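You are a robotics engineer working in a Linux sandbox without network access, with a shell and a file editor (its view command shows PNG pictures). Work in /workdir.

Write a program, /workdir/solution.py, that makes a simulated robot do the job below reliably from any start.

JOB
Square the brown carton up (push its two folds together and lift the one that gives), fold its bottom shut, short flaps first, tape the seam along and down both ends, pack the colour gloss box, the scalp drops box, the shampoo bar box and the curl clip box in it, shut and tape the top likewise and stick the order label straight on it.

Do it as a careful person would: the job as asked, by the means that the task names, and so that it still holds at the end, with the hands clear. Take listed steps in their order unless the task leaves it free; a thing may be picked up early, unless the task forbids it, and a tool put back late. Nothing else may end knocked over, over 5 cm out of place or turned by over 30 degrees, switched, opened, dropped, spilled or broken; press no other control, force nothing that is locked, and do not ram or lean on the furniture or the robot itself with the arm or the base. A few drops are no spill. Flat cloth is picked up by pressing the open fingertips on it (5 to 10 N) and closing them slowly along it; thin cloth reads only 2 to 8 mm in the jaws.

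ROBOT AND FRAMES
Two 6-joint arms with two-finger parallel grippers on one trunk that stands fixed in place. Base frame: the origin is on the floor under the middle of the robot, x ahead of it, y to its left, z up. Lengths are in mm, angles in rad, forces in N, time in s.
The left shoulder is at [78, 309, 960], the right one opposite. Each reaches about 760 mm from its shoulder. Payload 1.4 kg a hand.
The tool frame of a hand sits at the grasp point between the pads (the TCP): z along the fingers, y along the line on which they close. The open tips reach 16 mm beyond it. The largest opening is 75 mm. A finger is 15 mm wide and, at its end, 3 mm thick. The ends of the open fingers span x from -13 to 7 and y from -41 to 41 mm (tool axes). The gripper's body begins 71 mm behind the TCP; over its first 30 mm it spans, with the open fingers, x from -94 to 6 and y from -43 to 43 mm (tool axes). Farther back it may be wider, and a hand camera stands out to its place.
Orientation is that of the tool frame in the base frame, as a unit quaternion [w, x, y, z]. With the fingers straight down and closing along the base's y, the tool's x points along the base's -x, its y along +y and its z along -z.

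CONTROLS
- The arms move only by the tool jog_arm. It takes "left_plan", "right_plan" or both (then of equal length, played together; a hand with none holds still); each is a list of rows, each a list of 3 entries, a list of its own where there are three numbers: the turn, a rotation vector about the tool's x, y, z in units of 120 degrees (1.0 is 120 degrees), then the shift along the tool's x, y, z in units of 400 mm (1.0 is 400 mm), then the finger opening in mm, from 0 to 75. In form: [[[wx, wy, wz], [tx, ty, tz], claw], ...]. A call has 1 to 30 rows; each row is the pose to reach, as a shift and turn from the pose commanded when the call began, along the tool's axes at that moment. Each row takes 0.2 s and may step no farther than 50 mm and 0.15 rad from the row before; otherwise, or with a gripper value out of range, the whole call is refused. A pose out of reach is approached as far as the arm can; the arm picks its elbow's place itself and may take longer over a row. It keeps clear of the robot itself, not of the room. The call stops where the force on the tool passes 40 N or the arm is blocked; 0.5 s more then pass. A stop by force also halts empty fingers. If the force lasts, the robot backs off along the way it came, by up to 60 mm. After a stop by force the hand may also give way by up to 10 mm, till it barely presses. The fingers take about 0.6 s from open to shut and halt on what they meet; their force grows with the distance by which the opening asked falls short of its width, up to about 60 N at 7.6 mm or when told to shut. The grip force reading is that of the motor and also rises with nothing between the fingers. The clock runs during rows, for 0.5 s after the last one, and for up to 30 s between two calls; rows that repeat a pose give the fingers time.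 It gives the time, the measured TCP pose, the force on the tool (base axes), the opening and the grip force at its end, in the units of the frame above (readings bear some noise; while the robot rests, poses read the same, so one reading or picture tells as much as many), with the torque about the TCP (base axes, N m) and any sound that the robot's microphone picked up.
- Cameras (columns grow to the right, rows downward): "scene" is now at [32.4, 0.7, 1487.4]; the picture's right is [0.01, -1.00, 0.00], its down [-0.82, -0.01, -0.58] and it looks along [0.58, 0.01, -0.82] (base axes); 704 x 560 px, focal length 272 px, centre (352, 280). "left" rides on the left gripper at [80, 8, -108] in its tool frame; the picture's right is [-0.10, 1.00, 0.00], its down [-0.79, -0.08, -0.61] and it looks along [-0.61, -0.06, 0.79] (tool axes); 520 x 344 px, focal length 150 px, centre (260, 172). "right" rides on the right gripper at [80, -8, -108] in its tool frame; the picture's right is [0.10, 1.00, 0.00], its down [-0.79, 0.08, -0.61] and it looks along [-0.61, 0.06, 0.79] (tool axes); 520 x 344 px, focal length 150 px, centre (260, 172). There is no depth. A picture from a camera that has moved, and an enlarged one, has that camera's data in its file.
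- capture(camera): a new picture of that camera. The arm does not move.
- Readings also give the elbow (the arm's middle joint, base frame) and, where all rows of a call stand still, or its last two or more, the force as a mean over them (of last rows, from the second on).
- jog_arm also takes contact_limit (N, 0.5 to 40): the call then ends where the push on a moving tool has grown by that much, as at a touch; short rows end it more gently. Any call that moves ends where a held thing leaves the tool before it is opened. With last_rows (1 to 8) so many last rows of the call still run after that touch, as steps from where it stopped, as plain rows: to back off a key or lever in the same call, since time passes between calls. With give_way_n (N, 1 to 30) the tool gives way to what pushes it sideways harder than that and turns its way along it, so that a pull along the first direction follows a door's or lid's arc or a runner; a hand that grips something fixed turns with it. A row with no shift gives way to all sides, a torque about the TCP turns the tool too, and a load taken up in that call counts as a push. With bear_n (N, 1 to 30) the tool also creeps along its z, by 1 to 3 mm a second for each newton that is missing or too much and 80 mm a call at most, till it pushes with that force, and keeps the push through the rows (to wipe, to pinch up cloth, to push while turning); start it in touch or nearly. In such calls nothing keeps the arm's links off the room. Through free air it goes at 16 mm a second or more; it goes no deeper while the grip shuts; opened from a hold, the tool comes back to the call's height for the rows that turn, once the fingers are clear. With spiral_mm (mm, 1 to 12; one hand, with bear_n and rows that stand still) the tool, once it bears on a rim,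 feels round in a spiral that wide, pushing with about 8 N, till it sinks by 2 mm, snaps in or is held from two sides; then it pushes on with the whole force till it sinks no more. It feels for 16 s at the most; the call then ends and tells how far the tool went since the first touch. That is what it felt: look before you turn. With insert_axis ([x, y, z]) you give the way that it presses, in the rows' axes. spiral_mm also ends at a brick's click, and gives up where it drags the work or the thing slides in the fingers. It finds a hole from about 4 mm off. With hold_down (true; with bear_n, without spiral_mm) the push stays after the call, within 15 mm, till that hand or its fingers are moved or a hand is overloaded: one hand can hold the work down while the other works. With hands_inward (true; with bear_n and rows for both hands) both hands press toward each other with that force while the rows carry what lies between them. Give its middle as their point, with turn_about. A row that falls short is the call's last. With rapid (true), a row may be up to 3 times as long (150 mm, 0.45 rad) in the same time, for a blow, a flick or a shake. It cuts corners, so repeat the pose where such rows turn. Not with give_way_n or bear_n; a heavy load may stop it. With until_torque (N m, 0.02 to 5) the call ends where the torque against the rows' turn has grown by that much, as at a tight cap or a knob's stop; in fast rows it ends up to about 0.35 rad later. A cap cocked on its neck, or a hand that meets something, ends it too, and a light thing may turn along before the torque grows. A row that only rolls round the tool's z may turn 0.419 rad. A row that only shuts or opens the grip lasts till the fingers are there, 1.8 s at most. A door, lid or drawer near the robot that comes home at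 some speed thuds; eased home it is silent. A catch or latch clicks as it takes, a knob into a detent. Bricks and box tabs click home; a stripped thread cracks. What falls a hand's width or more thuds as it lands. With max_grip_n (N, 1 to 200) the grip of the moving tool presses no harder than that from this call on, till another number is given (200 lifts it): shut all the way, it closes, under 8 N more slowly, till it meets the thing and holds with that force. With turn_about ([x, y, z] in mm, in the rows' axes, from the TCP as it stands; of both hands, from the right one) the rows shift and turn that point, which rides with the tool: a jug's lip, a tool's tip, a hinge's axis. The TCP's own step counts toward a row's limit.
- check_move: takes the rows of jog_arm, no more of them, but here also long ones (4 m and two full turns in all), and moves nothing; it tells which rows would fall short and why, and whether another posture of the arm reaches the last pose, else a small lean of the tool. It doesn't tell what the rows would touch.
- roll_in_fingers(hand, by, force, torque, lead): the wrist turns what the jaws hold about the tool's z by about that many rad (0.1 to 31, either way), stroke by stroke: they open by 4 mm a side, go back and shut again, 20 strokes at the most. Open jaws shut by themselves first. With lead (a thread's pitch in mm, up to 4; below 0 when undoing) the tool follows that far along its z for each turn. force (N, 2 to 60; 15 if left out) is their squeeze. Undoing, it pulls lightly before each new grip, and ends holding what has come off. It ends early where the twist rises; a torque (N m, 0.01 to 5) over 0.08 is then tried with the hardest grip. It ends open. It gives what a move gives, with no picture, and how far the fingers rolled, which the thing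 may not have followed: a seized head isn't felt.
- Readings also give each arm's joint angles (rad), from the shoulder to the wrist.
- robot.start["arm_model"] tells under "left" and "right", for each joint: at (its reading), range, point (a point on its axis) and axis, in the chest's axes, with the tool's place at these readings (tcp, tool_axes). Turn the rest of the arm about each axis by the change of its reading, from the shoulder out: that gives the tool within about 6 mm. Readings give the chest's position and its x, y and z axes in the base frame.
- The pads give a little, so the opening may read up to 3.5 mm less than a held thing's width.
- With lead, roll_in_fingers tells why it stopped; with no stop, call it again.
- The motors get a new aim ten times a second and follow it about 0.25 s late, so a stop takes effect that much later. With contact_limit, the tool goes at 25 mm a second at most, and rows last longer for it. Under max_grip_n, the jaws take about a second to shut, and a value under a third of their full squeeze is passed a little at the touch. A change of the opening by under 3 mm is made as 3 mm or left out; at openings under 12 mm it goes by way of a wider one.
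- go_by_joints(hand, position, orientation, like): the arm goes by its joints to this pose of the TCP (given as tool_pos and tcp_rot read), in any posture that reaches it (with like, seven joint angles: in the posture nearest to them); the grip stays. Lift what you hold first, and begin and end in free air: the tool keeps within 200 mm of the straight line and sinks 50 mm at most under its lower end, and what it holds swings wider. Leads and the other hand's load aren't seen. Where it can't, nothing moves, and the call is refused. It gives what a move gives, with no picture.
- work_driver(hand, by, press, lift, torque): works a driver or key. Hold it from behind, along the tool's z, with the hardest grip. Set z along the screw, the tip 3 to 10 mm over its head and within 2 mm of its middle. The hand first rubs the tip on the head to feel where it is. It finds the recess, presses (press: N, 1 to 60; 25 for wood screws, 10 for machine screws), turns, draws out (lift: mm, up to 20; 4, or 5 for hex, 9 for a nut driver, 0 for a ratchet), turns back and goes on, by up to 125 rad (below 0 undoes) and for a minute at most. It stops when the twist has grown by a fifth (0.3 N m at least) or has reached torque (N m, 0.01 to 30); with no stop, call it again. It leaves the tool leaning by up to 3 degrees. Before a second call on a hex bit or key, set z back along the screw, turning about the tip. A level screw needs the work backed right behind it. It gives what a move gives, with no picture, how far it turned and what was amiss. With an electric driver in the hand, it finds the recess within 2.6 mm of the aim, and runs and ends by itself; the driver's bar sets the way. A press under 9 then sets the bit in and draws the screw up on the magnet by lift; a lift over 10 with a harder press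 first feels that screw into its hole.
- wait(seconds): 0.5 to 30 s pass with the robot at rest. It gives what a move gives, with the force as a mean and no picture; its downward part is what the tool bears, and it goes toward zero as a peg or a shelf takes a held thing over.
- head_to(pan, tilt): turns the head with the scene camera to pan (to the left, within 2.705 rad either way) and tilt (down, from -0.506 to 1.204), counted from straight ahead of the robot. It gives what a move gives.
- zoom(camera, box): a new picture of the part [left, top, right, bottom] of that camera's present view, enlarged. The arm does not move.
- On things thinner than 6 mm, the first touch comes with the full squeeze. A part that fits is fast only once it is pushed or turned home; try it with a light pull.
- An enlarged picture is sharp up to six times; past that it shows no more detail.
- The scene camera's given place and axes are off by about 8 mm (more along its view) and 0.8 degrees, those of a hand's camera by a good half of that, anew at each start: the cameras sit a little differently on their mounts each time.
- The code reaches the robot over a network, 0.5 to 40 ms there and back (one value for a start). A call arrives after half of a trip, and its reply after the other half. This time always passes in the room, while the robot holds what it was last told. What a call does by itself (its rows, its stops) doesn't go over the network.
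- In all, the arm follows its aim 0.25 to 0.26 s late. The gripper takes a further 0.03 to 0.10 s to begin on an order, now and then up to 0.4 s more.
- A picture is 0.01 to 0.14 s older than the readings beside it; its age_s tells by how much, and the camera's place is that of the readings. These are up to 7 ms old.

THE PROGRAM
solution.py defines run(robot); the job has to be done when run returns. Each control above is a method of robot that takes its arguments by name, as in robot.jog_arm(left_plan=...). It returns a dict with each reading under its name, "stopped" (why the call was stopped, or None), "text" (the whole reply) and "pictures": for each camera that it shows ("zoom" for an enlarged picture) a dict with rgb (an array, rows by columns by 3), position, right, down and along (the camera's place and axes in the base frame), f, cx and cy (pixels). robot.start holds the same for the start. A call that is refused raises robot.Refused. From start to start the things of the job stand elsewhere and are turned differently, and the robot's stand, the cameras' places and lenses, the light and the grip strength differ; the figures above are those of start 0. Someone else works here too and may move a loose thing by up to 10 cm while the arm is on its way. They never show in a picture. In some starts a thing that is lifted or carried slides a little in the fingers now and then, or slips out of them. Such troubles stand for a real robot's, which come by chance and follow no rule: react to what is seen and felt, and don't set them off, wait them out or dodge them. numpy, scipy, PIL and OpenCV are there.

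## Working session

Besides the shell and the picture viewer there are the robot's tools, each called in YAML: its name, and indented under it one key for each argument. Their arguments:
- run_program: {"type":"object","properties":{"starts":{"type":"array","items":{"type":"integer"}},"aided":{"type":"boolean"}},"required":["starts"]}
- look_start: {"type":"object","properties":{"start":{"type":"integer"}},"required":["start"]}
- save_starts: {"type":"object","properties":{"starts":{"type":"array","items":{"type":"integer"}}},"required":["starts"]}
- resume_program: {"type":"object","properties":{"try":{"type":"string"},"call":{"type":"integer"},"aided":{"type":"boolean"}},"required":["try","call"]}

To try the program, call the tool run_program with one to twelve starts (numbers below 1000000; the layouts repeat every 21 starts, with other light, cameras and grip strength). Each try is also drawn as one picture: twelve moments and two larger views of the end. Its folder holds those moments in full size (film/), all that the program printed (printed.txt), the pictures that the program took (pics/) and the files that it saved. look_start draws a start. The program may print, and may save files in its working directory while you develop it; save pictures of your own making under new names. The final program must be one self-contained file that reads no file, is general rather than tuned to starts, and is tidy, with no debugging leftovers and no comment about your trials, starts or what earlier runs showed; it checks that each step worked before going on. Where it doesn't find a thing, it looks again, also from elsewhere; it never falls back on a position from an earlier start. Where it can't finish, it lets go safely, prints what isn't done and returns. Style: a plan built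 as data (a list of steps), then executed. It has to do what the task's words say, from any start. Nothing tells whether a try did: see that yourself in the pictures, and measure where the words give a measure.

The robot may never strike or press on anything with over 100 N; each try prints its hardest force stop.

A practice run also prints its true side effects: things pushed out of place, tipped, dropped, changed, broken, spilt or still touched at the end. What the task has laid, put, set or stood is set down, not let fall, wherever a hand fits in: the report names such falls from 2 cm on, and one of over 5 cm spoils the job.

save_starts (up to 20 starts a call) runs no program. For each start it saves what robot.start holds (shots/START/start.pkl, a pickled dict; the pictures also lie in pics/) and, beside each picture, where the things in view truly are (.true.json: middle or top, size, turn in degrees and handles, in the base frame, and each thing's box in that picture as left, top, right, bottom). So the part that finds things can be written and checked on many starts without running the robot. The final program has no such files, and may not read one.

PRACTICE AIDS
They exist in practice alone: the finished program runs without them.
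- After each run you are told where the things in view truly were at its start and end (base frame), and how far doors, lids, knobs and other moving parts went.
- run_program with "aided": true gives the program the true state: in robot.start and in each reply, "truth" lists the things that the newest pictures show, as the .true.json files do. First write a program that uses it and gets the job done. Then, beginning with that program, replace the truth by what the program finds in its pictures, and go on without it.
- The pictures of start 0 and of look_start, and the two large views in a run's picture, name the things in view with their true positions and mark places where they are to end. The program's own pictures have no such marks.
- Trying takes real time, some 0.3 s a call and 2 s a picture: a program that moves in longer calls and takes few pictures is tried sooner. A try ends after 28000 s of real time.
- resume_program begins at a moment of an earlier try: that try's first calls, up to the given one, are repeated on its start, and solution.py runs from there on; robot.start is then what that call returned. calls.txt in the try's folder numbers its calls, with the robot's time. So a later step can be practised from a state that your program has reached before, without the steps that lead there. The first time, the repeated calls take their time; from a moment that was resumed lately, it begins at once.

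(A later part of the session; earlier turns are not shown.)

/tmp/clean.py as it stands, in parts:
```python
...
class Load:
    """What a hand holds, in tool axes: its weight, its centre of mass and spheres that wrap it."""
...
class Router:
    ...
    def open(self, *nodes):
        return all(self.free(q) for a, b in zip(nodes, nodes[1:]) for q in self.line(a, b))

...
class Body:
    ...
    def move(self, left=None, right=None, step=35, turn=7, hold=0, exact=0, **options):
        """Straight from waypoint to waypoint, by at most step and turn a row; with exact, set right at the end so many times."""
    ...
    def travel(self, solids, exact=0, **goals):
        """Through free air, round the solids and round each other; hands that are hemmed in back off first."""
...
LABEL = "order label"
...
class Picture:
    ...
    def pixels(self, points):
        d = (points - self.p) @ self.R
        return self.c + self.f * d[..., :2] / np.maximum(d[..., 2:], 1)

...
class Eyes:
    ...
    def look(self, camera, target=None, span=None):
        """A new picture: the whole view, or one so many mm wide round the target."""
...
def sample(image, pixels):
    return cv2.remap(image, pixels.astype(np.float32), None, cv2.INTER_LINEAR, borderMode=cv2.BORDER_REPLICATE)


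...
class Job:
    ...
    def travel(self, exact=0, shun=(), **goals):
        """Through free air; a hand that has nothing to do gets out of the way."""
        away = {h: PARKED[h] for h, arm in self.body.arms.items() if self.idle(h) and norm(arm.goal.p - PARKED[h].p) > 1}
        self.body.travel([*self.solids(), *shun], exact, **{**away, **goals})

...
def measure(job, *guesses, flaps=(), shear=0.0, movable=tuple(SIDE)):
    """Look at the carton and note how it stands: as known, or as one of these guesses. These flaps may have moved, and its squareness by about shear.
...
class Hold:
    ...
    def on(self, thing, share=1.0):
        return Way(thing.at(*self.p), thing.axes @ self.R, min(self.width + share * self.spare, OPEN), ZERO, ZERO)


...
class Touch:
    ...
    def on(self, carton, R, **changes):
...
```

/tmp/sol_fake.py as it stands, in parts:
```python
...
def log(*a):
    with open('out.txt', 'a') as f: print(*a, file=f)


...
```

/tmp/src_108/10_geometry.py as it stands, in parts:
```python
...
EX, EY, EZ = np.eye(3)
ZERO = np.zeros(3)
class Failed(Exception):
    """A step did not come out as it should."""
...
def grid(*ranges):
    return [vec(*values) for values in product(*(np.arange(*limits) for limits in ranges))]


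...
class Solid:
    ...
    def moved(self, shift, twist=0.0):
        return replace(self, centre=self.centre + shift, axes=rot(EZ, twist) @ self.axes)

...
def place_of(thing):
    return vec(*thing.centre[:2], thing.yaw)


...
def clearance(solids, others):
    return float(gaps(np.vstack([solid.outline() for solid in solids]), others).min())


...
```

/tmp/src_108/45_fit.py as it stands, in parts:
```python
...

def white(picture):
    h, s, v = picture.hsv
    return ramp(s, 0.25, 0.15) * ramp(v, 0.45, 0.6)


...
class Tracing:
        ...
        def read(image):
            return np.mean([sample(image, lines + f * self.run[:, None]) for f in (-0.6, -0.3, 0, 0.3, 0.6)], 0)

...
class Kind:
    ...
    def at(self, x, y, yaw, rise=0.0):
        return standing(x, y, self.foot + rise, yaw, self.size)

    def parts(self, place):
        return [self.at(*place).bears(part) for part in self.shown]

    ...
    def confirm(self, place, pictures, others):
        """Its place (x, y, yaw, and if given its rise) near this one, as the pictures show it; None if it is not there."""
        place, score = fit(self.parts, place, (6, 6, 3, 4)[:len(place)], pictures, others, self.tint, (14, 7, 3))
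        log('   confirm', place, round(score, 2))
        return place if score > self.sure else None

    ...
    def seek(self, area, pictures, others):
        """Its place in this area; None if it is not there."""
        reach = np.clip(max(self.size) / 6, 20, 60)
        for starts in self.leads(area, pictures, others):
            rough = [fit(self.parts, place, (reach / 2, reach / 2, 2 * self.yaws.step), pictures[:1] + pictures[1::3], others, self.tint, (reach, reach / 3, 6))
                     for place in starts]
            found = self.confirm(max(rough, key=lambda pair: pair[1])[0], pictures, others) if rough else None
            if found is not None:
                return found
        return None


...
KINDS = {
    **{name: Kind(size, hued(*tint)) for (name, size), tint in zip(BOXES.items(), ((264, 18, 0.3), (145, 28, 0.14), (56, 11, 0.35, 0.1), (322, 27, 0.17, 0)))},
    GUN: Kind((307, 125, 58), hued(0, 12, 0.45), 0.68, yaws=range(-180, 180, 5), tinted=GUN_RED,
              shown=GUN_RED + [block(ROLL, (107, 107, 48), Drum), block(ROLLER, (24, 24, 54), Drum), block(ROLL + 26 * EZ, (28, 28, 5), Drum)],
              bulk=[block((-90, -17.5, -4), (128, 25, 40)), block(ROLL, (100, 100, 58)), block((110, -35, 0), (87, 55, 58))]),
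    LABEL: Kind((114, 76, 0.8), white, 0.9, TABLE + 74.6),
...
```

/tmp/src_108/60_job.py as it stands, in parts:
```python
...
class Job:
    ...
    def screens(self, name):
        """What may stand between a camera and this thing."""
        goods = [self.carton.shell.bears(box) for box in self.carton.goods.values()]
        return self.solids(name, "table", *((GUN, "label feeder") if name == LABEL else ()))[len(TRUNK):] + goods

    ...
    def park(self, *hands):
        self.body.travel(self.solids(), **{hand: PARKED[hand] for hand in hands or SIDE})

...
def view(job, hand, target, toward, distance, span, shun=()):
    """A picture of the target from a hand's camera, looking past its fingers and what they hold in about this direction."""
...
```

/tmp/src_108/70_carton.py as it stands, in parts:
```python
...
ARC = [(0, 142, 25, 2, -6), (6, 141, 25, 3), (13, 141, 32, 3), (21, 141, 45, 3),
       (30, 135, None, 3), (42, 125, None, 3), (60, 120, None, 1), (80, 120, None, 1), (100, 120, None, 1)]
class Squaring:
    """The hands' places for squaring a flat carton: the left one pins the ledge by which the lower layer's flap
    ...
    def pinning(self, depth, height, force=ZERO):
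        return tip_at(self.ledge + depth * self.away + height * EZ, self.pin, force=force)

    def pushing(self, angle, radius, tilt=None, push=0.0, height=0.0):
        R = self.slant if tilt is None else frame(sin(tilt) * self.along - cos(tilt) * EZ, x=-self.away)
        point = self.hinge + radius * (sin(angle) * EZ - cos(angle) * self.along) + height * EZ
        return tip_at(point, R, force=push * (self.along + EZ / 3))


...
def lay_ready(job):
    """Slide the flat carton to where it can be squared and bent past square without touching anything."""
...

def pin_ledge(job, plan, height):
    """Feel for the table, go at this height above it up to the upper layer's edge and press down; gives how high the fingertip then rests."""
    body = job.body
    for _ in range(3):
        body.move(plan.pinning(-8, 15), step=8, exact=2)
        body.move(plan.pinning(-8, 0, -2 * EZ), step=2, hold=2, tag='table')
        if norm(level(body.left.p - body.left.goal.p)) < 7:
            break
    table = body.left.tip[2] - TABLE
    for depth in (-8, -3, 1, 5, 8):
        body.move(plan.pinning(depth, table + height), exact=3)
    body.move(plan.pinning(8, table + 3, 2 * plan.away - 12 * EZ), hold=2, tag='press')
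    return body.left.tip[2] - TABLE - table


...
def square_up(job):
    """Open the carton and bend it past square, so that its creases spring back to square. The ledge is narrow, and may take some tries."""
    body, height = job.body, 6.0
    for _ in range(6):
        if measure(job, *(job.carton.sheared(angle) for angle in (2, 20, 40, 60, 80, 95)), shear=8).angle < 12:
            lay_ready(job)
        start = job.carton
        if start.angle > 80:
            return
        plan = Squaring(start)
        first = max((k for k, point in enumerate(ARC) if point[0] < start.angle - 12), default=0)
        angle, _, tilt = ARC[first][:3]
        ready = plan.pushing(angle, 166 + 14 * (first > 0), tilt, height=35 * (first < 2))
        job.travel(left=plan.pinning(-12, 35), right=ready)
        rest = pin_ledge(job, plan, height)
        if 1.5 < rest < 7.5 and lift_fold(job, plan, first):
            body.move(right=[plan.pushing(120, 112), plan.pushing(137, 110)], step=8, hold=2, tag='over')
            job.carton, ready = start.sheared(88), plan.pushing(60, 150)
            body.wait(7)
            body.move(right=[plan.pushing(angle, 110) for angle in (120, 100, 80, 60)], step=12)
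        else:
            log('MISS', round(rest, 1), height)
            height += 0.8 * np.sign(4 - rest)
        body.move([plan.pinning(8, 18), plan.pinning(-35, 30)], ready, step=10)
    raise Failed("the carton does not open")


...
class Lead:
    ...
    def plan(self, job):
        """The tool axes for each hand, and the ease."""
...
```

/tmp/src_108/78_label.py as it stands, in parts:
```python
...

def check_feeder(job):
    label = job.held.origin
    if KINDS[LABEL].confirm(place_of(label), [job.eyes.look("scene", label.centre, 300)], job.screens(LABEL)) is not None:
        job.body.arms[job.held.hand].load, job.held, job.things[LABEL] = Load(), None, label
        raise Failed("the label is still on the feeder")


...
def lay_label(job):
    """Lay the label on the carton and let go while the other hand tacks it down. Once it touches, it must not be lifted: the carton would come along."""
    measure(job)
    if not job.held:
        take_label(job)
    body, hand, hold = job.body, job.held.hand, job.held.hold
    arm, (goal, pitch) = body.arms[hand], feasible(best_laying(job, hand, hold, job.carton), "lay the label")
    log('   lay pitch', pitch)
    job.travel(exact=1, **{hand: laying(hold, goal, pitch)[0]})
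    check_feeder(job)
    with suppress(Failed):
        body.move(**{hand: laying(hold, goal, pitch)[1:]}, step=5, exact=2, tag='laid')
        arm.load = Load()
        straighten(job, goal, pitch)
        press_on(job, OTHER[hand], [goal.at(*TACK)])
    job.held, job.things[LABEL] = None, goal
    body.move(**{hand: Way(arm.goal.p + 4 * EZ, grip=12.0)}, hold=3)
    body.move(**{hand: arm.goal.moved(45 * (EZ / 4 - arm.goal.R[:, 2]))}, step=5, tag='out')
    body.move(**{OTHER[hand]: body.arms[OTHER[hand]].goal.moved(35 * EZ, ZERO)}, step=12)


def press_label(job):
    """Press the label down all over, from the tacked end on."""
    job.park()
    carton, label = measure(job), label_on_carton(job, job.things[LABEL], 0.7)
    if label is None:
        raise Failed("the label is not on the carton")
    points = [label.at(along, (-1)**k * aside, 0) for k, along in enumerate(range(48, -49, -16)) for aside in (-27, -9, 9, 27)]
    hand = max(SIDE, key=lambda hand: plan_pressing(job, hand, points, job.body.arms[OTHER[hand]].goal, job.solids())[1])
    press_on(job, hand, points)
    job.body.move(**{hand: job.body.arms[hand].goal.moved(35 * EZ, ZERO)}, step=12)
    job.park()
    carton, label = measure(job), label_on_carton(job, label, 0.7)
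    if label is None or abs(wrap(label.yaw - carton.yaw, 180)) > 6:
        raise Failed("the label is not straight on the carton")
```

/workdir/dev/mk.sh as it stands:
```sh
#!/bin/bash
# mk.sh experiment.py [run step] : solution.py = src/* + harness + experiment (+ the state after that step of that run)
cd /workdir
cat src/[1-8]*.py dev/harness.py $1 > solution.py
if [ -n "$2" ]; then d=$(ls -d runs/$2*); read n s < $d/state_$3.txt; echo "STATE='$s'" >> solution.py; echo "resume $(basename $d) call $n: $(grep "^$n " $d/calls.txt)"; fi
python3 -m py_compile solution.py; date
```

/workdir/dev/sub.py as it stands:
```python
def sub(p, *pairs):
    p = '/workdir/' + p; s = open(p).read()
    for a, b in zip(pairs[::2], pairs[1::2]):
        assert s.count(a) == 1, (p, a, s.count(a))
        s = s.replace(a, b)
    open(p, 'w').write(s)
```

View /workdir/v/fd.png

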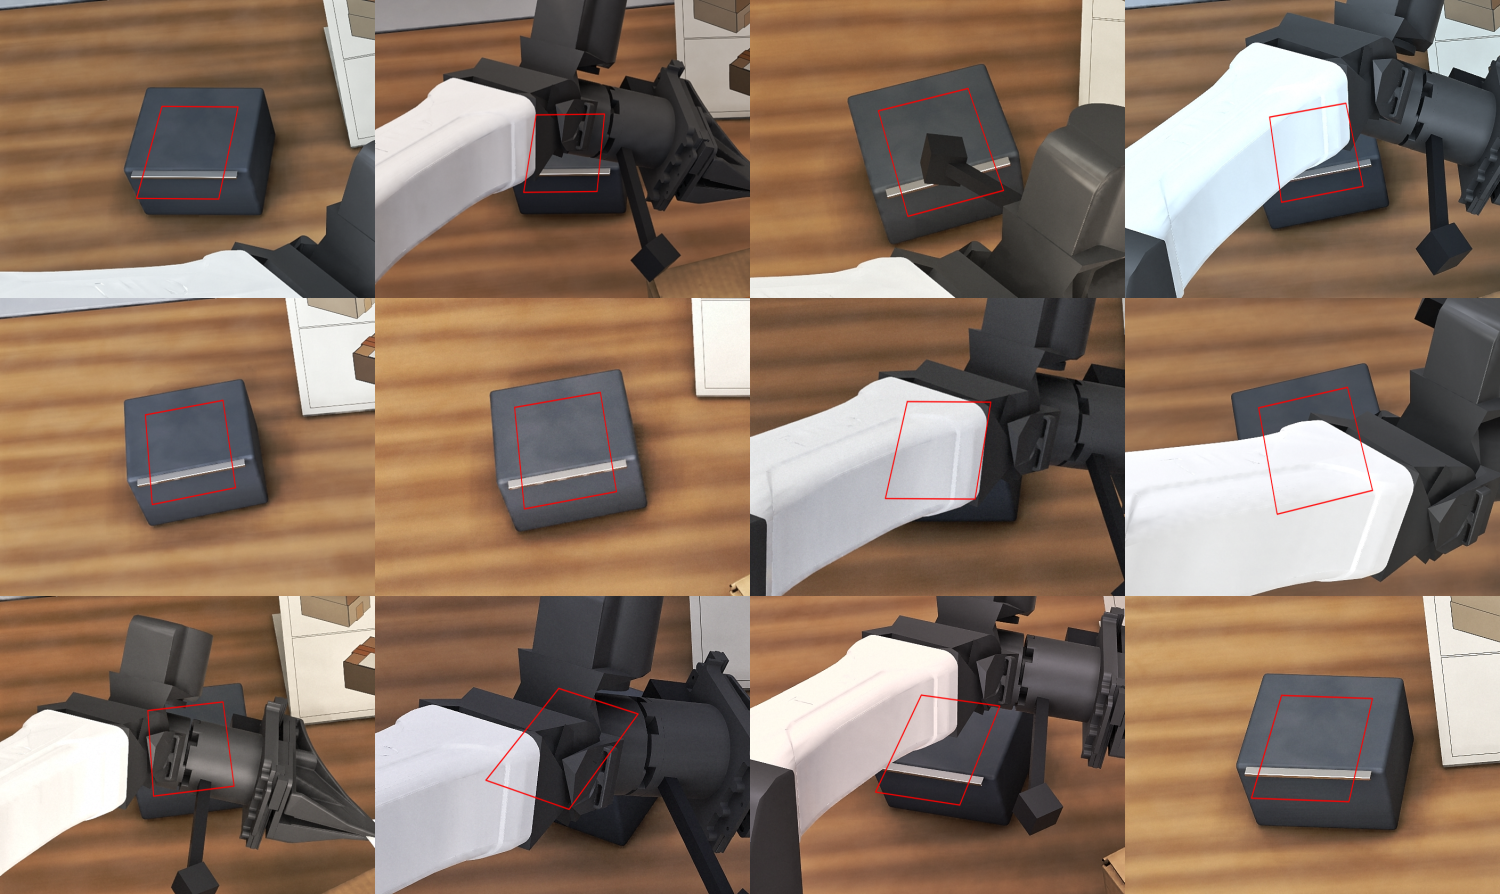

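```bash
cd /workdir; python3 - <<'E'
exec(open('/workdir/dev/sub.py').read())
sub('src/78_label.py', '''def check_feeder(job):
    label = job.held.origin
    if KINDS[LABEL].confirm(place_of(label), [job.eyes.look("scene", label.centre, 300)], job.screens(LABEL)) is not None:
        job.body.arms[job.held.hand].load, job.held, job.things[LABEL] = Load(), None, label
        raise Failed("the label is still on the feeder")
''', '''def check_feeder(job, hand, label):
    """See that the label's place on the feeder is no longer white, as far as the arms leave it open to view."""
    picture = job.eyes.look("scene", label.centre, 300)
    points = np.array([[label.at(*point) for point in grid((-45, 46, 10), (-28, 29, 8), (0, 1))]])
    log('   feeder', sample(white(picture) * ~picture.hidden, picture.pixels(points)).mean())
    if sample(white(picture) * ~picture.hidden, picture.pixels(points)).mean() > 0.5:
        job.body.arms[hand].load, job.held, job.things[LABEL] = Load(), None, label
        raise Failed("the label is still on the feeder")
''',
'''    body, hand, hold = job.body, job.held.hand, job.held.hold
    arm, (goal, pitch)''', '''    body, hand, hold, origin = job.body, job.held.hand, job.held.hold, job.held.origin
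    arm, (goal, pitch)''',
'''    check_feeder(job)
''', '''    check_feeder(job, hand, origin)
''',
'''.goal.moved(35 * EZ, ZERO)}, step=12)


def press_label''', '''.goal.moved(35 * EZ, ZERO)}, step=12)
    job.park()
    check_feeder(job, hand, origin)


def press_label''',
'''from the tacked end on."""
    job.park()
''', '''from the tacked end on."""
''')
sub('src/60_job.py', '''        if found is not None:
            job.things[name] = kind.at(*found)''', '''        if found is not None and clearance(kind.parts(found), [job.things["leaflet"]]) > -25:
            job.things[name] = kind.at(*found)''')
sub('src/45_fit.py', '''def white(picture):
    h, s, v = picture.hsv''', '''def white(picture):
    _, s, v = picture.hsv''')
E
grep -n "def grid" -A4 src/10_geometry.py; grep -n "def clearance" -A8 src/10_geometry.py; grep -n "def edges" -A8 src/10_geometry.py
for k in 90 91; do echo == $k; sed -n '/room done/,/square done/p' runs/108_start$k/out.txt | grep -v "^aim" | cut -c1-150; done
```

```text
33:def grid(*ranges):
34-    return [vec(*values) for values in product(*(np.arange(*limits) for limits in ranges))]
35-
36-
37-def norm(v):
169:def clearance(solids, others):
170-    return float(gaps(np.vstack([solid.outline() for solid in solids]), others).min())
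171-
172-
173-BARELY = 0.05
174-
175-
176-def best_of(options, checks, enough=np.inf):
177-    """The best of some (cost, option) pairs, and its ease: the least that its checks give, 1 at most.
118:    def edges(self, eye=None):
119-        """The two ends of each edge, in its own axes."""
120-        corners = np.array(list(product((-0.5, 0.5), repeat=3))) * self.size
121-        return np.array([(corners[i], corners[i | bit]) for bit in (4, 2, 1) for i in range(8) if not i & bit])
122-
123-    def slabs(self):
124-        """The normals of its pairs of faces, and their distances from the middle."""
125-        return self.axes.T, self.size / 2
126-
--
142:    def edges(self, eye=EX):
143-        """Its rims, and its two flanks as they show from the eye."""
144-        local, (radius, _, half) = (eye - self.centre) @ self.axes, self.size / 2
145-        spread = np.degrees(np.arccos(min(radius / max(norm(local[:2]), 1), 1)))
146-        flanks = [[radius * heading(azimuth(local) + side * spread) + z * EZ for z in (-half, half)] for side in (-1, 1)]
147-        return np.array(flanks + [[radius * heading(a + b) + z * EZ for b in (-6, 6)] for a in range(0, 360, 12) for z in (-half, half)])
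148-
149-    def slabs(self):
150-        normals = np.array([EZ] + [heading(a) for a in range(0, 180, 20)])
== 90
== room done #195 t=380.9 cpu=41.1
  seen #196 [ 482.5 -316.1  746.2] psi=85.5 ang=2.1  s=[0.53, 0.53, 0.53, 0.53, 0.24, 0.22, 0.19, 0.28] moved=[-0.   0.6] 0.1
  seen #197 [ 482.5 -316.2  746.2] psi=85.5 ang=2.1  s=[0.53, 0.54] moved=[ 0.  -0.1] 0.0
lay [ 482.5 -316.2   85.5] -> [ 472.5 -266.2   75. ] 1.0
  press #205 t=410.4 l tip=[ 460.1 -205.   750.1] e=[-2.  -0.4 -1.6] re=[ 0.1  0.5 -0.1] w=0.0
  press #205 t=410.4 r tip=[ 447.1 -430.1  751.6] e=[ 1.  -1.2  2.3] re=[ 0.1 -0.  -0.1] w=0.0
  slid #206 t=413.9 l tip=[ 475.4 -146.9  751.6] e=[-0.5 -2.9 -0.1] re=[ 0.2  0.3 -0.2] w=0.0
  slid #206 t=413.9 r tip=[ 415.4 -367.8  754.2] e=[ 3.7 -5.5  5. ] re=[-1.4 -0.8  0.4] w=0.0
  seen #209 [ 471.6 -268.9  746.2] psi=74.0 ang=2.1  s=[0.52, 0.52] moved=[-1.  -2.7] -1.0
  table #217 t=433.6 l tip=[ 362.7 -163.7  744.5] e=[-1.2  1.5  4.6] re=[ 0.2  0.5 -0.1] w=0.0
  ??  #221 l e=[ 0.5 -3.9  2.6] p=[ 357.1 -161.9  765.3] q=[1.13, 0.91, 1.6, -0.06, 1.8, -0.68] dq=[-0.1  0.   0.2  0.7  0.1 -0.1] cmd=[ 0.  -2.4  1. 
  press #237 t=457.6 l tip=[ 375.8 -169.3  745.5] e=[-3.3  0.4 -1.9] re=[ 0.4  1.  -0.3] w=0.0
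MISS 0.9 6.0
  seen #242 [ 476.8 -274.1  746.1] psi=73.3 ang=2.0  s=[0.51, 0.51, 0.51, 0.51, 0.26, 0.19, 0.27, 0.19] moved=[ 5.3 -5.1] -0.6
  seen #243 [ 476.8 -274.1  746.1] psi=73.3 ang=2.0  s=[0.51, 0.51] moved=[0. 0.] 0.0
  table #251 t=494.3 l tip=[ 369.8 -168.2  744. ] e=[-0.6  0.9  4.1] re=[ 0.3  0.1 -0.1] w=0.0
  ??  #255 l e=[-2.1  4.  -1.2] p=[ 361.  -157.9  761.8] q=[1.12, 0.92, 1.59, -0.03, 1.79, -0.7] dq=[-0.   0.4 -1.  -0.   0.   0. ] cmd=[-0.3 -1.9  0.
  ??  #264 l e=[ 1.5 -4.   4.7] p=[ 377.  -169.7  767.7] q=[1.1, 0.95, 1.51, -0.01, 1.77, -0.72] dq=[-0.1  0.2  0.4  0.3 -0.   0.1] cmd=[-0.  -1.7  0.
  press #269 t=515.7 l tip=[ 386.8 -179.   753. ] e=[ 0.8 -5.   5.7] re=[-0.9 -1.1  0. ] w=0.0
MISS 9.0 6.8
  seen #274 [ 481.5 -274.9  746.1] psi=70.9 ang=2.0  s=[0.51, 0.51, 0.51, 0.51, 0.22, 0.16, 0.3, 0.28] moved=[ 4.6 -0.9] -2.5
  seen #275 [ 481.5 -274.9  746.1] psi=70.9 ang=2.0  s=[0.51, 0.51] moved=[0. 0.] 0.0
  table #283 t=551.8 l tip=[ 378.8 -164.3  743.8] e=[-0.9  1.2  3.9] re=[ 0.4 -0.   0.3] w=0.0
  press #302 t=574.4 l tip=[ 397.6 -177.9  752.7] e=[ 2.7 -6.8  5.7] re=[-1.  -0.6 -0.4] w=0.0
MISS 8.9 6.0
  seen #307 [ 486.1 -281.1  746.4] psi=67.9 ang=2.2  s=[0.51, 0.51, 0.51, 0.51, 0.22, 0.18, 0.28, 0.29] moved=[ 4.7 -6.1] -3.0
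  seen #308 [ 486.2 -280.8  746.4] psi=67.9 ang=2.2  s=[0.51, 0.51] moved=[0.1 0.3] 0.0
  table #316 t=610.5 l tip=[ 389.6 -162.3  743.2] e=[-0.9  3.7  3.3] re=[ 1.  -0.2  0.3] w=0.0
  ??  #331 l e=[-3.7  7.8 -5.9] p=[ 394.9 -156.5  754.6] q=[1.04, 0.97, 1.51, -0.0, 1.68, -0.83] dq=[ 0.   0.1 -0.8 -1.1 -0.3 -0.5] cmd=[ 0.1  2.7 -0.
  press #332 t=629.9 l tip=[ 402.8 -167.6  743.3] e=[-2.2  4.3 -2.6] re=[1.2 0.9 0.5] w=0.0
MISS 0.1 5.2
  seen #337 [ 492.1 -287.6  746.3] psi=67.1 ang=2.1  s=[0.51, 0.51, 0.51, 0.51, 0.2, 0.2, 0.29, 0.24] moved=[ 5.8 -6.8] -0.8
  seen #338 [ 492.1 -287.6  746.3] psi=67.1 ang=2.1  s=[0.52, 0.51] moved=[0. 0.] 0.0
  ??  #340 l e=[ -7.3   9.  -18.8] p=[ 380.1 -153.2  768.4] q=[1.06, 0.9, 1.57, 0.02, 1.67, -0.83] dq=[-0.  -1.2 -1.3  0.1  0.6 -0.4] cmd=[ 0.1  1.5  
  ??  #345 l e=[ 1.1 -2.8  4.7] p=[ 392.3 -166.5  771.9] q=[1.05, 0.93, 1.53, -0.03, 1.67, -0.84] dq=[-0.   0.4 -0.   0.5  0.1  0. ] cmd=[ 0.1 -2.3  1
  table #346 t=666.5 l tip=[ 394.5 -168.9  743.9] e=[-3.   2.8  4. ] re=[ 0.6  0.3 -0.3] w=0.0
  ??  #360 l e=[-2.4  5.5 -7.5] p=[ 403.5 -164.4  754.6] q=[1.03, 1.0, 1.46, 0.01, 1.66, -0.86] dq=[ 0.1 -0.3 -0.9  0.1  0.   0.2] cmd=[-0.3  1.5  0.6
  press #361 t=684.9 l tip=[ 410.2 -176.3  744.9] e=[-2.   1.7 -1.8] re=[ 0.5  0.8 -0.2] w=0.0
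MISS 1.1 6.0
  seen #366 [ 496.5 -289.   746.1] psi=64.0 ang=2.0  s=[0.5, 0.51, 0.51, 0.51, 0.16, 0.18, 0.29, 0.22] moved=[ 4.4 -1.4] -3.1
  seen #367 [ 496.5 -289.   746.1] psi=64.0 ang=2.0  s=[0.51, 0.51] moved=[0. 0.] 0.0
  table #375 t=719.5 l tip=[ 404.6 -165.9  743.2] e=[-3.8  2.1  3.4] re=[ 0.6  0.6 -0.1] w=0.0
  press #392 t=739.8 l tip=[ 422.3 -181.2  752.7] e=[-0.7 -5.7  6.2] re=[-1.3 -0.5 -0.4] w=0.0
MISS 9.5 6.8
MISHAP square the carton does not open # 393
  seen #404 [ 497.7 -289.6  746.1] psi=63.2 ang=2.0  s=[0.5, 0.5, 0.5, 0.51, 0.18, 0.18, 0.29, 0.21] moved=[ 1.2 -0.7] -0.8
  seen #405 [ 497.7 -289.5  746.1] psi=63.2 ang=2.0  s=[0.51, 0.51] moved=[0.1 0.1] 0.0
  ??  #412 l e=[-2.4  4.4 -5.8] p=[ 403.1 -154.6  761.4] q=[1.01, 0.94, 1.54, -0.03, 1.6, -0.92] dq=[ 0.1 -0.2 -0.6 -0.1  0.1  0. ] cmd=[-0.3  1.5  0.
  table #413 t=780.6 l tip=[ 410.5 -162.5  743. ] e=[-1.   4.8  3.2] re=[1.  0.5 0.2] w=0.0
  press #429 t=799.7 l tip=[ 423.6 -175.3  745. ] e=[-2.1 -0.6 -1. ] re=[-0.   0.6  0. ] w=0.0
  touch #433 t=806.8 r tip=[ 422.4 -442.5  741.1] e=[4.4 4.6 6.9] re=[ 1.5 -0.8 -0. ] w=0.0
MISS 2.0 6.0
  seen #438 [ 509.  -277.3  745.8] psi=60.2 ang=1.7  s=[0.51, 0.51, 0.51, 0.51, 0.21, 0.21, 0.23, 0.27] moved=[11.3 12.2] -3.0
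  seen #439 [ 509.  -277.3  745.8] psi=60.2 ang=1.7  s=[0.51, 0.51] moved=[0. 0.] 0.0
  table #446 t=840.0 l tip=[ 428.7 -148.7  742.6] e=[-0.5  2.1  2.7] re=[ 0.3  0.4 -0.1] w=0.0
  press #457 t=853.4 l tip=[ 442.7 -161.1  746.5] e=[-0.5 -2.1  0.8] re=[-0.3  0.3 -0.1] w=0.0
  touch #460 t=859.4 r tip=[ 421.1 -438.5  740.9] e=[ 0.1 -7.3  7.1] re=[-1.4 -0.1 -0.2] w=0.0
  lift #461 t=864.2 r tip=[ 429.2 -430.2  790.2] e=[ 2.9 -7.9 -0. ] re=[-2.1 -0.9 -0.2] w=0.0
  opens [(16, 0.34), (19, 0.5), (4, 0.18), (2, 0.22)]
  over #464 t=874.5 r tip=[ 531.6 -239.5  818.3] e=[-0.  -1.7  3.3] re=[ 0.4  0.  -0. ] w=0.0
  seen #468 [ 563.8 -210.4  818.5] psi=59.3 ang=90.8  s=[0.62, 0.61, 0.33, 0.31, 0.23, 0.46, 0.44, 0.62] moved=[18.8  4.1] -0.8
== square done #468 t=888.1 cpu=67.1
== 91
== room done #164 t=303.4 cpu=14.2
  seen #165 [ 384.3 -152.7  746.1] psi=108.2 ang=2.0  s=[0.55, 0.55, 0.55, 0.55, 0.54, 0.18, 0.17, 0.29] moved=[-0.9  0.2] 0.2
  seen #166 [ 384.1 -152.7  746.1] psi=108.1 ang=2.0  s=[0.55, 0.55] moved=[-0.1 -0. ] -0.1
lay [ 384.1 -152.7  108.1] -> [ 424.1 -162.7   75. ] 0.49
  press #174 t=339.9 l tip=[329.  -50.5 755.5] e=[0.7 0.3 5.6] re=[ 0.1 -0.1  0.1] w=0.0
  press #174 t=339.9 r tip=[ 392.6 -270.3  751.2] e=[-1.  -0.5  2.1] re=[-0.  -0.  -0.1] w=0.0
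  slid #175 t=345.1 l tip=[431.7 -55.  753.2] e=[-11.3 -10.2   3.4] re=[-1.8  1.3 -0.7] w=0.0
  slid #175 t=345.1 r tip=[ 349.5 -273.2  752.1] e=[-7.9 -6.4  2.9] re=[-1.5  1.3  0.1] w=0.0
  seen #181 [ 412.6 -173.8  746.1] psi=71.0 ang=2.0  s=[0.5, 0.5] moved=[-11.5 -11. ] -4.0
lay [ 412.6 -173.8   71. ] -> [ 422.6 -163.8   75. ] 0.49
  seen #182 [ 412.2 -173.5  746.1] psi=71.0 ang=2.0  s=[0.5, 0.5] moved=[-0.4  0.3] 0.0
  table #189 t=385.1 l tip=[310.5 -64.6 748.5] e=[ 0.1 -0.4  8.4] re=[ 0.1 -0.6  0.7] w=0.0
  press #199 t=397.4 l tip=[326.4 -65.2 751.3] e=[ 0.9  4.2 -0.1] re=[ 0.6 -0.6  0.1] w=0.0
  touch #203 t=404.6 r tip=[ 358.  -335.1  739.6] e=[3.4 5.5 5.4] re=[ 1.2 -0.5 -0.3] w=0.0
MISS 2.8 6.0
  seen #205 [ 421.3 -159.8  746.8] psi=68.4 ang=2.6  s=[0.47, 0.46, 0.47, 0.46, 0.17, 0.14, 0.23, 0.2] moved=[ 9.1 13.7] -2.6
  seen #206 [ 421.3 -159.8  746.8] psi=68.4 ang=2.6  s=[0.47, 0.46] moved=[0. 0.] 0.0
  table #211 t=419.1 l tip=[322.5 -45.7 747.9] e=[-1.6  0.5  7.9] re=[ 0.1  0.4 -0.5] w=0.0
  press #221 t=431.4 l tip=[337.2 -51.7 750.6] e=[-1.9  0.2 -0.1] re=[ 0.7  0.4 -0.4] w=0.0
  touch #224 t=437.4 r tip=[ 359.4 -323.5  739.9] e=[3.2 1.  5.9] re=[-0.3 -0.8  0.1] w=0.0
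MISS 2.7 6.8
  seen #226 [ 429.1 -150.4  746.6] psi=65.7 ang=2.4  s=[0.48, 0.47, 0.47, 0.47, 0.19, 0.15, 0.31, 0.3] moved=[7.8 9.3] -2.7
  seen #227 [ 429.1 -150.4  746.6] psi=65.7 ang=2.4  s=[0.48, 0.46] moved=[0. 0.] 0.0
lay [ 429.1 -150.4   65.7] -> [ 429.1 -160.4   75. ] 0.49
  seen #228 [ 429.1 -150.4  746.6] psi=65.7 ang=2.4  s=[0.48, 0.47] moved=[0. 0.] 0.0
  table #235 t=470.0 l tip=[334.7 -32.8 746.9] e=[-2.8 -0.4  7. ] re=[ 0.4  0.2 -0.4] w=0.0
  press #251 t=489.1 l tip=[353.2 -33.2 750.2] e=[1.  5.6 0.5] re=[1.  0.2 0.2] w=0.0
  touch #254 t=495.2 r tip=[ 346.7 -331.9  739.2] e=[ -9.2 -19.4   5.5] re=[-2.5  2.  -1.6] w=0.0
  lift #255 t=499.9 r tip=[ 363.  -291.   798.5] e=[ 2.5 10.9  7.5] re=[ 2.3 -0.6  0.3] w=0.0
  opens [(6, 0.44), (2, 0.41), (3, 0.3), (-2, 0.19)]
MISS 3.3 7.6
  seen #259 [ 442.5 -134.4  747.2] psi=63.2 ang=2.8  s=[0.28, 0.47, 0.47, 0.47, 0.15, 0.18, 0.31, 0.32] moved=[13.4 16. ] -2.5
  seen #260 [ 442.5 -134.4  747.2] psi=63.2 ang=2.8  s=[0.47, 0.47] moved=[0. 0.] 0.0
lay [ 442.5 -134.4   63.2] -> [ 432.5 -164.4   75. ] 0.49
  press #269 t=545.5 l tip=[475.3 -18.1 753.8] e=[-0.3  2.   2.9] re=[ 0.1 -0.1  0. ] w=0.0
  press #269 t=545.5 r tip=[ 365.3 -227.9  751.8] e=[-0.6 -2.   1.6] re=[-0.3 -0.3 -0.2] w=0.0
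  slid #270 t=548.3 l tip=[437.5 -44.6 755.3] e=[3.5 7.7 4.3] re=[ 1.3 -0.5  0.1] w=0.0
  slid #270 t=548.3 r tip=[ 377.1 -275.3  752. ] e=[-1.2  3.3  1.8] re=[ 0.7  0.  -0.1] w=0.0
  seen #275 [ 430.5 -164.2  747.2] psi=76.9 ang=2.8  s=[0.5, 0.5] moved=[-2.   0.2] 1.9
lay [ 430.5 -164.2   76.9] -> [ 430.5 -164.2   75. ] 0.49
  seen #276 [ 430.5 -164.2  747.2] psi=76.9 ang=2.8  s=[0.5, 0.5] moved=[0. 0.] 0.0
  table #283 t=590.0 l tip=[314.7 -57.4 747.4] e=[-3.   8.6  7.6] re=[1.1 0.3 0.3] w=0.0
  table #287 t=596.2 l tip=[316.2 -62.  747.6] e=[-1.9  4.1  7.5] re=[ 0.6 -1.3  0.4] w=0.0
  press #302 t=614.4 l tip=[339.9 -73.3 759.1] e=[ 6.1 -3.4  8.3] re=[-0.2 -1.7  0.5] w=0.0
MISS 11.6 8.4
  seen #304 [ 434.4 -171.   747.1] psi=74.8 ang=2.8  s=[0.47, 0.46, 0.47, 0.47, 0.17, 0.21, 0.25, 0.27] moved=[ 3.9 -6.8] -2.1
  seen #305 [ 434.4 -171.   747.1] psi=74.8 ang=2.8  s=[0.47, 0.47] moved=[0. 0.] 0.0
lay [ 434.4 -171.    74.8] -> [ 434.4 -161.    75. ] 0.49
  seen #306 [ 434.4 -171.   747.1] psi=74.8 ang=2.8  s=[0.47, 0.46] moved=[0. 0.] 0.0
  table #313 t=646.5 l tip=[324.3 -66.1 748. ] e=[-1.   2.7  8.1] re=[ 0.4  0.3 -0. ] w=0.0
  press #332 t=669.0 l tip=[340.8 -69.4 750.7] e=[-0.1  3.5 -0.2] re=[ 0.6 -0.1  0.4] w=0.0
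  touch #336 t=676.2 r tip=[ 388.3 -338.   739.7] e=[0.3 3.6 5.6] re=[ 1.4 -0.1 -0.5] w=0.0
MISS 2.8 7.6000000000000005
  seen #338 [ 442.7 -158.4  746.7] psi=72.3 ang=2.5  s=[0.47, 0.47, 0.47, 0.47, 0.19, 0.2, 0.25, 0.28] moved=[ 8.4 12.6] -2.5
  seen #339 [ 442.7 -158.4  746.7] psi=72.3 ang=2.5  s=[0.47, 0.47] moved=[0. 0.] 0.0
lay [ 442.7 -158.4   72.3] -> [ 422.7 -158.4   75. ] 0.49
  seen #340 [ 442.7 -158.4  746.7] psi=72.3 ang=2.5  s=[0.47, 0.47] moved=[0. 0.] 0.0
  table #347 t=708.7 l tip=[337.5 -48.3 747.6] e=[-1.   3.1  7.6] re=[ 0.6 -0.6  0.5] w=0.0
  press #363 t=727.8 l tip=[356.7 -59.5 760.2] e=[ 2.8 -2.8  9.3] re=[-0.8 -1.2 -0.1] w=0.0
MISS 12.6 8.4
MISHAP square the carton does not open # 364
  seen #375 [ 444.4 -158.4  746.8] psi=71.0 ang=2.5  s=[0.51, 0.51, 0.51, 0.51, 0.19, 0.26, 0.27, 0.19] moved=[1.7 0. ] -1.3
  seen #376 [ 444.4 -158.4  746.8] psi=71.0 ang=2.5  s=[0.51, 0.51] moved=[0. 0.] 0.0
lay [ 444.4 -158.4   71. ] -> [ 424.4 -158.4   75. ] 0.49
  seen #377 [ 444.4 -158.4  746.8] psi=71.0 ang=2.5  s=[0.51, 0.51] moved=[0. 0.] 0.0
  ??  #384 l e=[-2.9  3.4 -4. ] p=[332.5 -38.3 763.1] q=[0.99, 0.65, 2.16, -0.35, 1.68, -0.83] dq=[-0.1 -0.2 -0.6  0.1  0.1  0.2] cmd=[ 0.4  1.1  0.7 
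  table #385 t=784.9 l tip=[340.4 -52.  748.2] e=[-1.9 -2.8  8.2] re=[ 0.1  0.3 -0.4] w=0.0
  press #401 t=804.0 l tip=[359.9 -53.2 752. ] e=[2.3 1.2 0.9] re=[ 0.4 -0.5 -0. ] w=0.0
  touch #405 t=811.1 r tip=[ 387.8 -332.1  740.1] e=[ 1.  -6.4  6. ] re=[ 0.3  0.1 -0.8] w=0.0
  lift #406 t=815.9 r tip=[ 396.  -321.9  791.2] e=[ 5.7 -5.6  0.9] re=[-1.4 -1.  -0.2] w=0.0
  opens [(21, 0.37), (20, 0.42), (6, 0.21), (0, 0.21)]
  over #409 t=826.3 r tip=[ 459.7 -119.5  821.8] e=[ 0.6 -4.1  6.8] re=[0.6 0.6 0.2] w=0.0
  seen #413 [480.6 -86.3 818.5] psi=69.3 ang=89.3  s=[0.55, 0.55, 0.3, 0.3, 0.25, 0.48, 0.46, 0.55] moved=[12.6  3.7] -1.7
== square done #413 t=839.9 cpu=172.8
```

```bash
cd /workdir; for r in runs/09[3-9]_start* runs/10[038]_start*; do if grep -q "room done" $r/out.txt 2>/dev/null; then echo "$(basename $r) L$(( ${r##*start} % 21 )) table=$(grep -m1 '  table #' $r/out.txt | sed 's/.*tip=\[\([^]]*\)\].*/\1/') | $(grep '^MISS' $r/out.txt | awk '{printf "%s ", $2}')"; fi; done | column -t -s'|' | cut -c1-130
```

```text
bash: column: command not found
```

```bash
cd /workdir; for r in runs/09[3-9]_start* runs/10[038]_start*; do if grep -q "room done" $r/out.txt 2>/dev/null; then echo "$(basename $r) L$(( ${r##*start} % 21 )) table=$(grep -m1 '  table #' $r/out.txt | sed 's/.*tip=\[\([^]]*\)\].*/\1/') | $(grep '^MISS' $r/out.txt | awk '{printf "%s ", $2}')"; fi; done | cut -c1-130
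```

```text
096_start45 L3 table= 360.9 -159.3  748.4 | 
096_start46 L4 table= 303.6 -145.   743.6 | 
096_start47 L5 table= 372.1 -170.7  746.7 | 
096_start48 L6 table= 363.5 -172.   745.2 | 0.5 
096_start49 L7 table=308.9 -29.5 747.7 | 
096_start50 L8 table=363.4 -58.2 744.2 | 
096_start51 L9 table= 384.9 -127.6  747.8 | 
096_start52 L10 table= 316.5 -232.7  743.6 | 2.8 
096_start53 L11 table= 315.7 -181.8  743.7 | 
096_start54 L12 table= 322.2 -131.8  743.1 | 2.8 3.0 
096_start55 L13 table= 311.3 -164.9  743.9 | 
096_start56 L14 table= 407.3 -140.1  745.1 | 
100_start57 L15 table= 373.  -132.7  743.7 | 11.6 
100_start59 L17 table=324.   -7.1 744.2 | 
100_start60 L18 table= 359.5 -114.8  745.9 | 
100_start61 L19 table= 317.4 -188.9  745.4 | 
100_start62 L20 table=369.6 -78.1 743.1 | 1.2 
100_start63 L0 table= 417.9 -129.2  746.8 | 
100_start64 L1 table=311.  -19.  745.6 | 
100_start65 L2 table=307.4 -47.  743.6 | 
100_start66 L3 table= 355.7 -156.2  747.5 | 9.1 
100_start67 L4 table= 321.6 -121.9  745.1 | 
100_start68 L5 table= 372.2 -168.   747.8 | 
103_start69 L6 table= 365.9 -178.9  744.2 | 
103_start70 L7 table=308.5 -58.7 747.7 | 
103_start71 L8 table=367.  -68.  746.2 | 
103_start72 L9 table= 384.4 -135.7  748.3 | 
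103_start73 L10 table= 331.8 -234.2  744.4 | 
103_start74 L11 table= 322.7 -189.2  742.7 | 
103_start75 L12 table= 320.8 -141.5  742.3 | 
103_start76 L13 table= 319.4 -168.7  743.9 | 0.5 
103_start77 L14 table= 418.6 -138.   745.4 | 8.9 10.8 
103_start78 L15 table= 376.7 -133.2  744.9 | 
103_start79 L16 table= 342.9 -173.1  740.6 | 2.4 
103_start84 L0 table= 404.4 -133.6  747.4 | 1.4 
108_start80 L17 table=331.4  11.6 744.2 | 
108_start81 L18 table= 369.7 -105.3  745.2 | 
108_start82 L19 table= 332.3 -181.9  745.8 | 
108_start83 L20 table=371.2 -73.8 744.4 | 
108_start85 L1 table=326.9  -0.1 744.2 | 
108_start86 L2 table=321.5 -44.2 743.3 | 
108_start87 L3 table= 360.3 -164.2  748.  | 8.9 1.5 
108_start88 L4 table= 322.  -127.6  743.  | 
108_start89 L5 table= 374.8 -171.8  748.5 | 2.1 
108_start90 L6 table= 362.7 -163.7  744.5 | 0.9 9.0 8.9 0.1 1.1 9.5 2.0 
108_start91 L7 table=310.5 -64.6 748.5 | 2.8 2.7 3.3 11.6 2.8 12.6 
108_start92 L8 table=368.1 -64.2 746.1 | 
```

```bash
cd /workdir; python3 - <<'E'
exec(open('/workdir/dev/sub.py').read())
sub('src/70_carton.py', '''def pin_ledge(job, plan, height):''', '''def pin_ledge(job, plan, height, force):''',
'''2 * plan.away - 12 * EZ)''', '''2 * plan.away - force * EZ)''',
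'''    body, height = job.body, 6.0
''', '''    body, height, force = job.body, 6.0, 12.0
''',
'''        rest = pin_ledge(job, plan, height)
''', '''        rest = pin_ledge(job, plan, height, force)
''',
'''            log('MISS', round(rest, 1), height)
            height += 0.8 * np.sign(4 - rest)
''', '''            log('MISS', round(rest, 1), height, force)
            height += 0.8 * np.sign(np.clip(rest, 2.5, 7.5) - rest)
            force = 18.0 if 1.5 < rest < 7.5 else force
''')
E
cat > dev/x32.py <<'E'


def pin_test(job):
    body, height = job.body, 6.0
    for k in range(10):
        force = (12.0, 18.0)[k % 2]
        lay_ready(job)
        start = job.carton; plan = Squaring(start)
        ready = plan.pushing(0, 166, 25, height=35)
        job.travel(left=plan.pinning(-12, 35), right=ready)
        rest = pin_ledge(job, plan, height, force)
        res = None
        if 1.5 < rest < 7.5:
            body.move(right=plan.pushing(0, 166, 25, height=15), step=8, exact=1)
            body.move(right=plan.pushing(0, 166, 25, height=-6), step=3, hold=2)
            body.move(right=plan.pushing(*ARC[0]), step=4, hold=2, tag='touch')
            res = round((body.right.goal.p - body.right.p) @ plan.along, 1)
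            body.move(right=plan.pushing(0, 166, 25, height=5), step=6)
        body.move([plan.pinning(8, 18), plan.pinning(-35, 30)], ready, step=10)
        now = measure(job)
        log('PIN', force, 'h', round(height, 1), 'rest', round(rest, 1), 'res', res, 'slid', round((now.centre - start.centre) @ plan.along, 1), round((now.centre - start.centre) @ plan.away, 1))
        height += 0.8 * np.sign(np.clip(rest, 2.5, 7.5) - rest)


STEPS = [('survey', survey), ('room', make_room), ('pin', pin_test)]
E
dev/mk.sh dev/x32.py
```

```text
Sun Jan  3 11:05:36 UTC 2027
```

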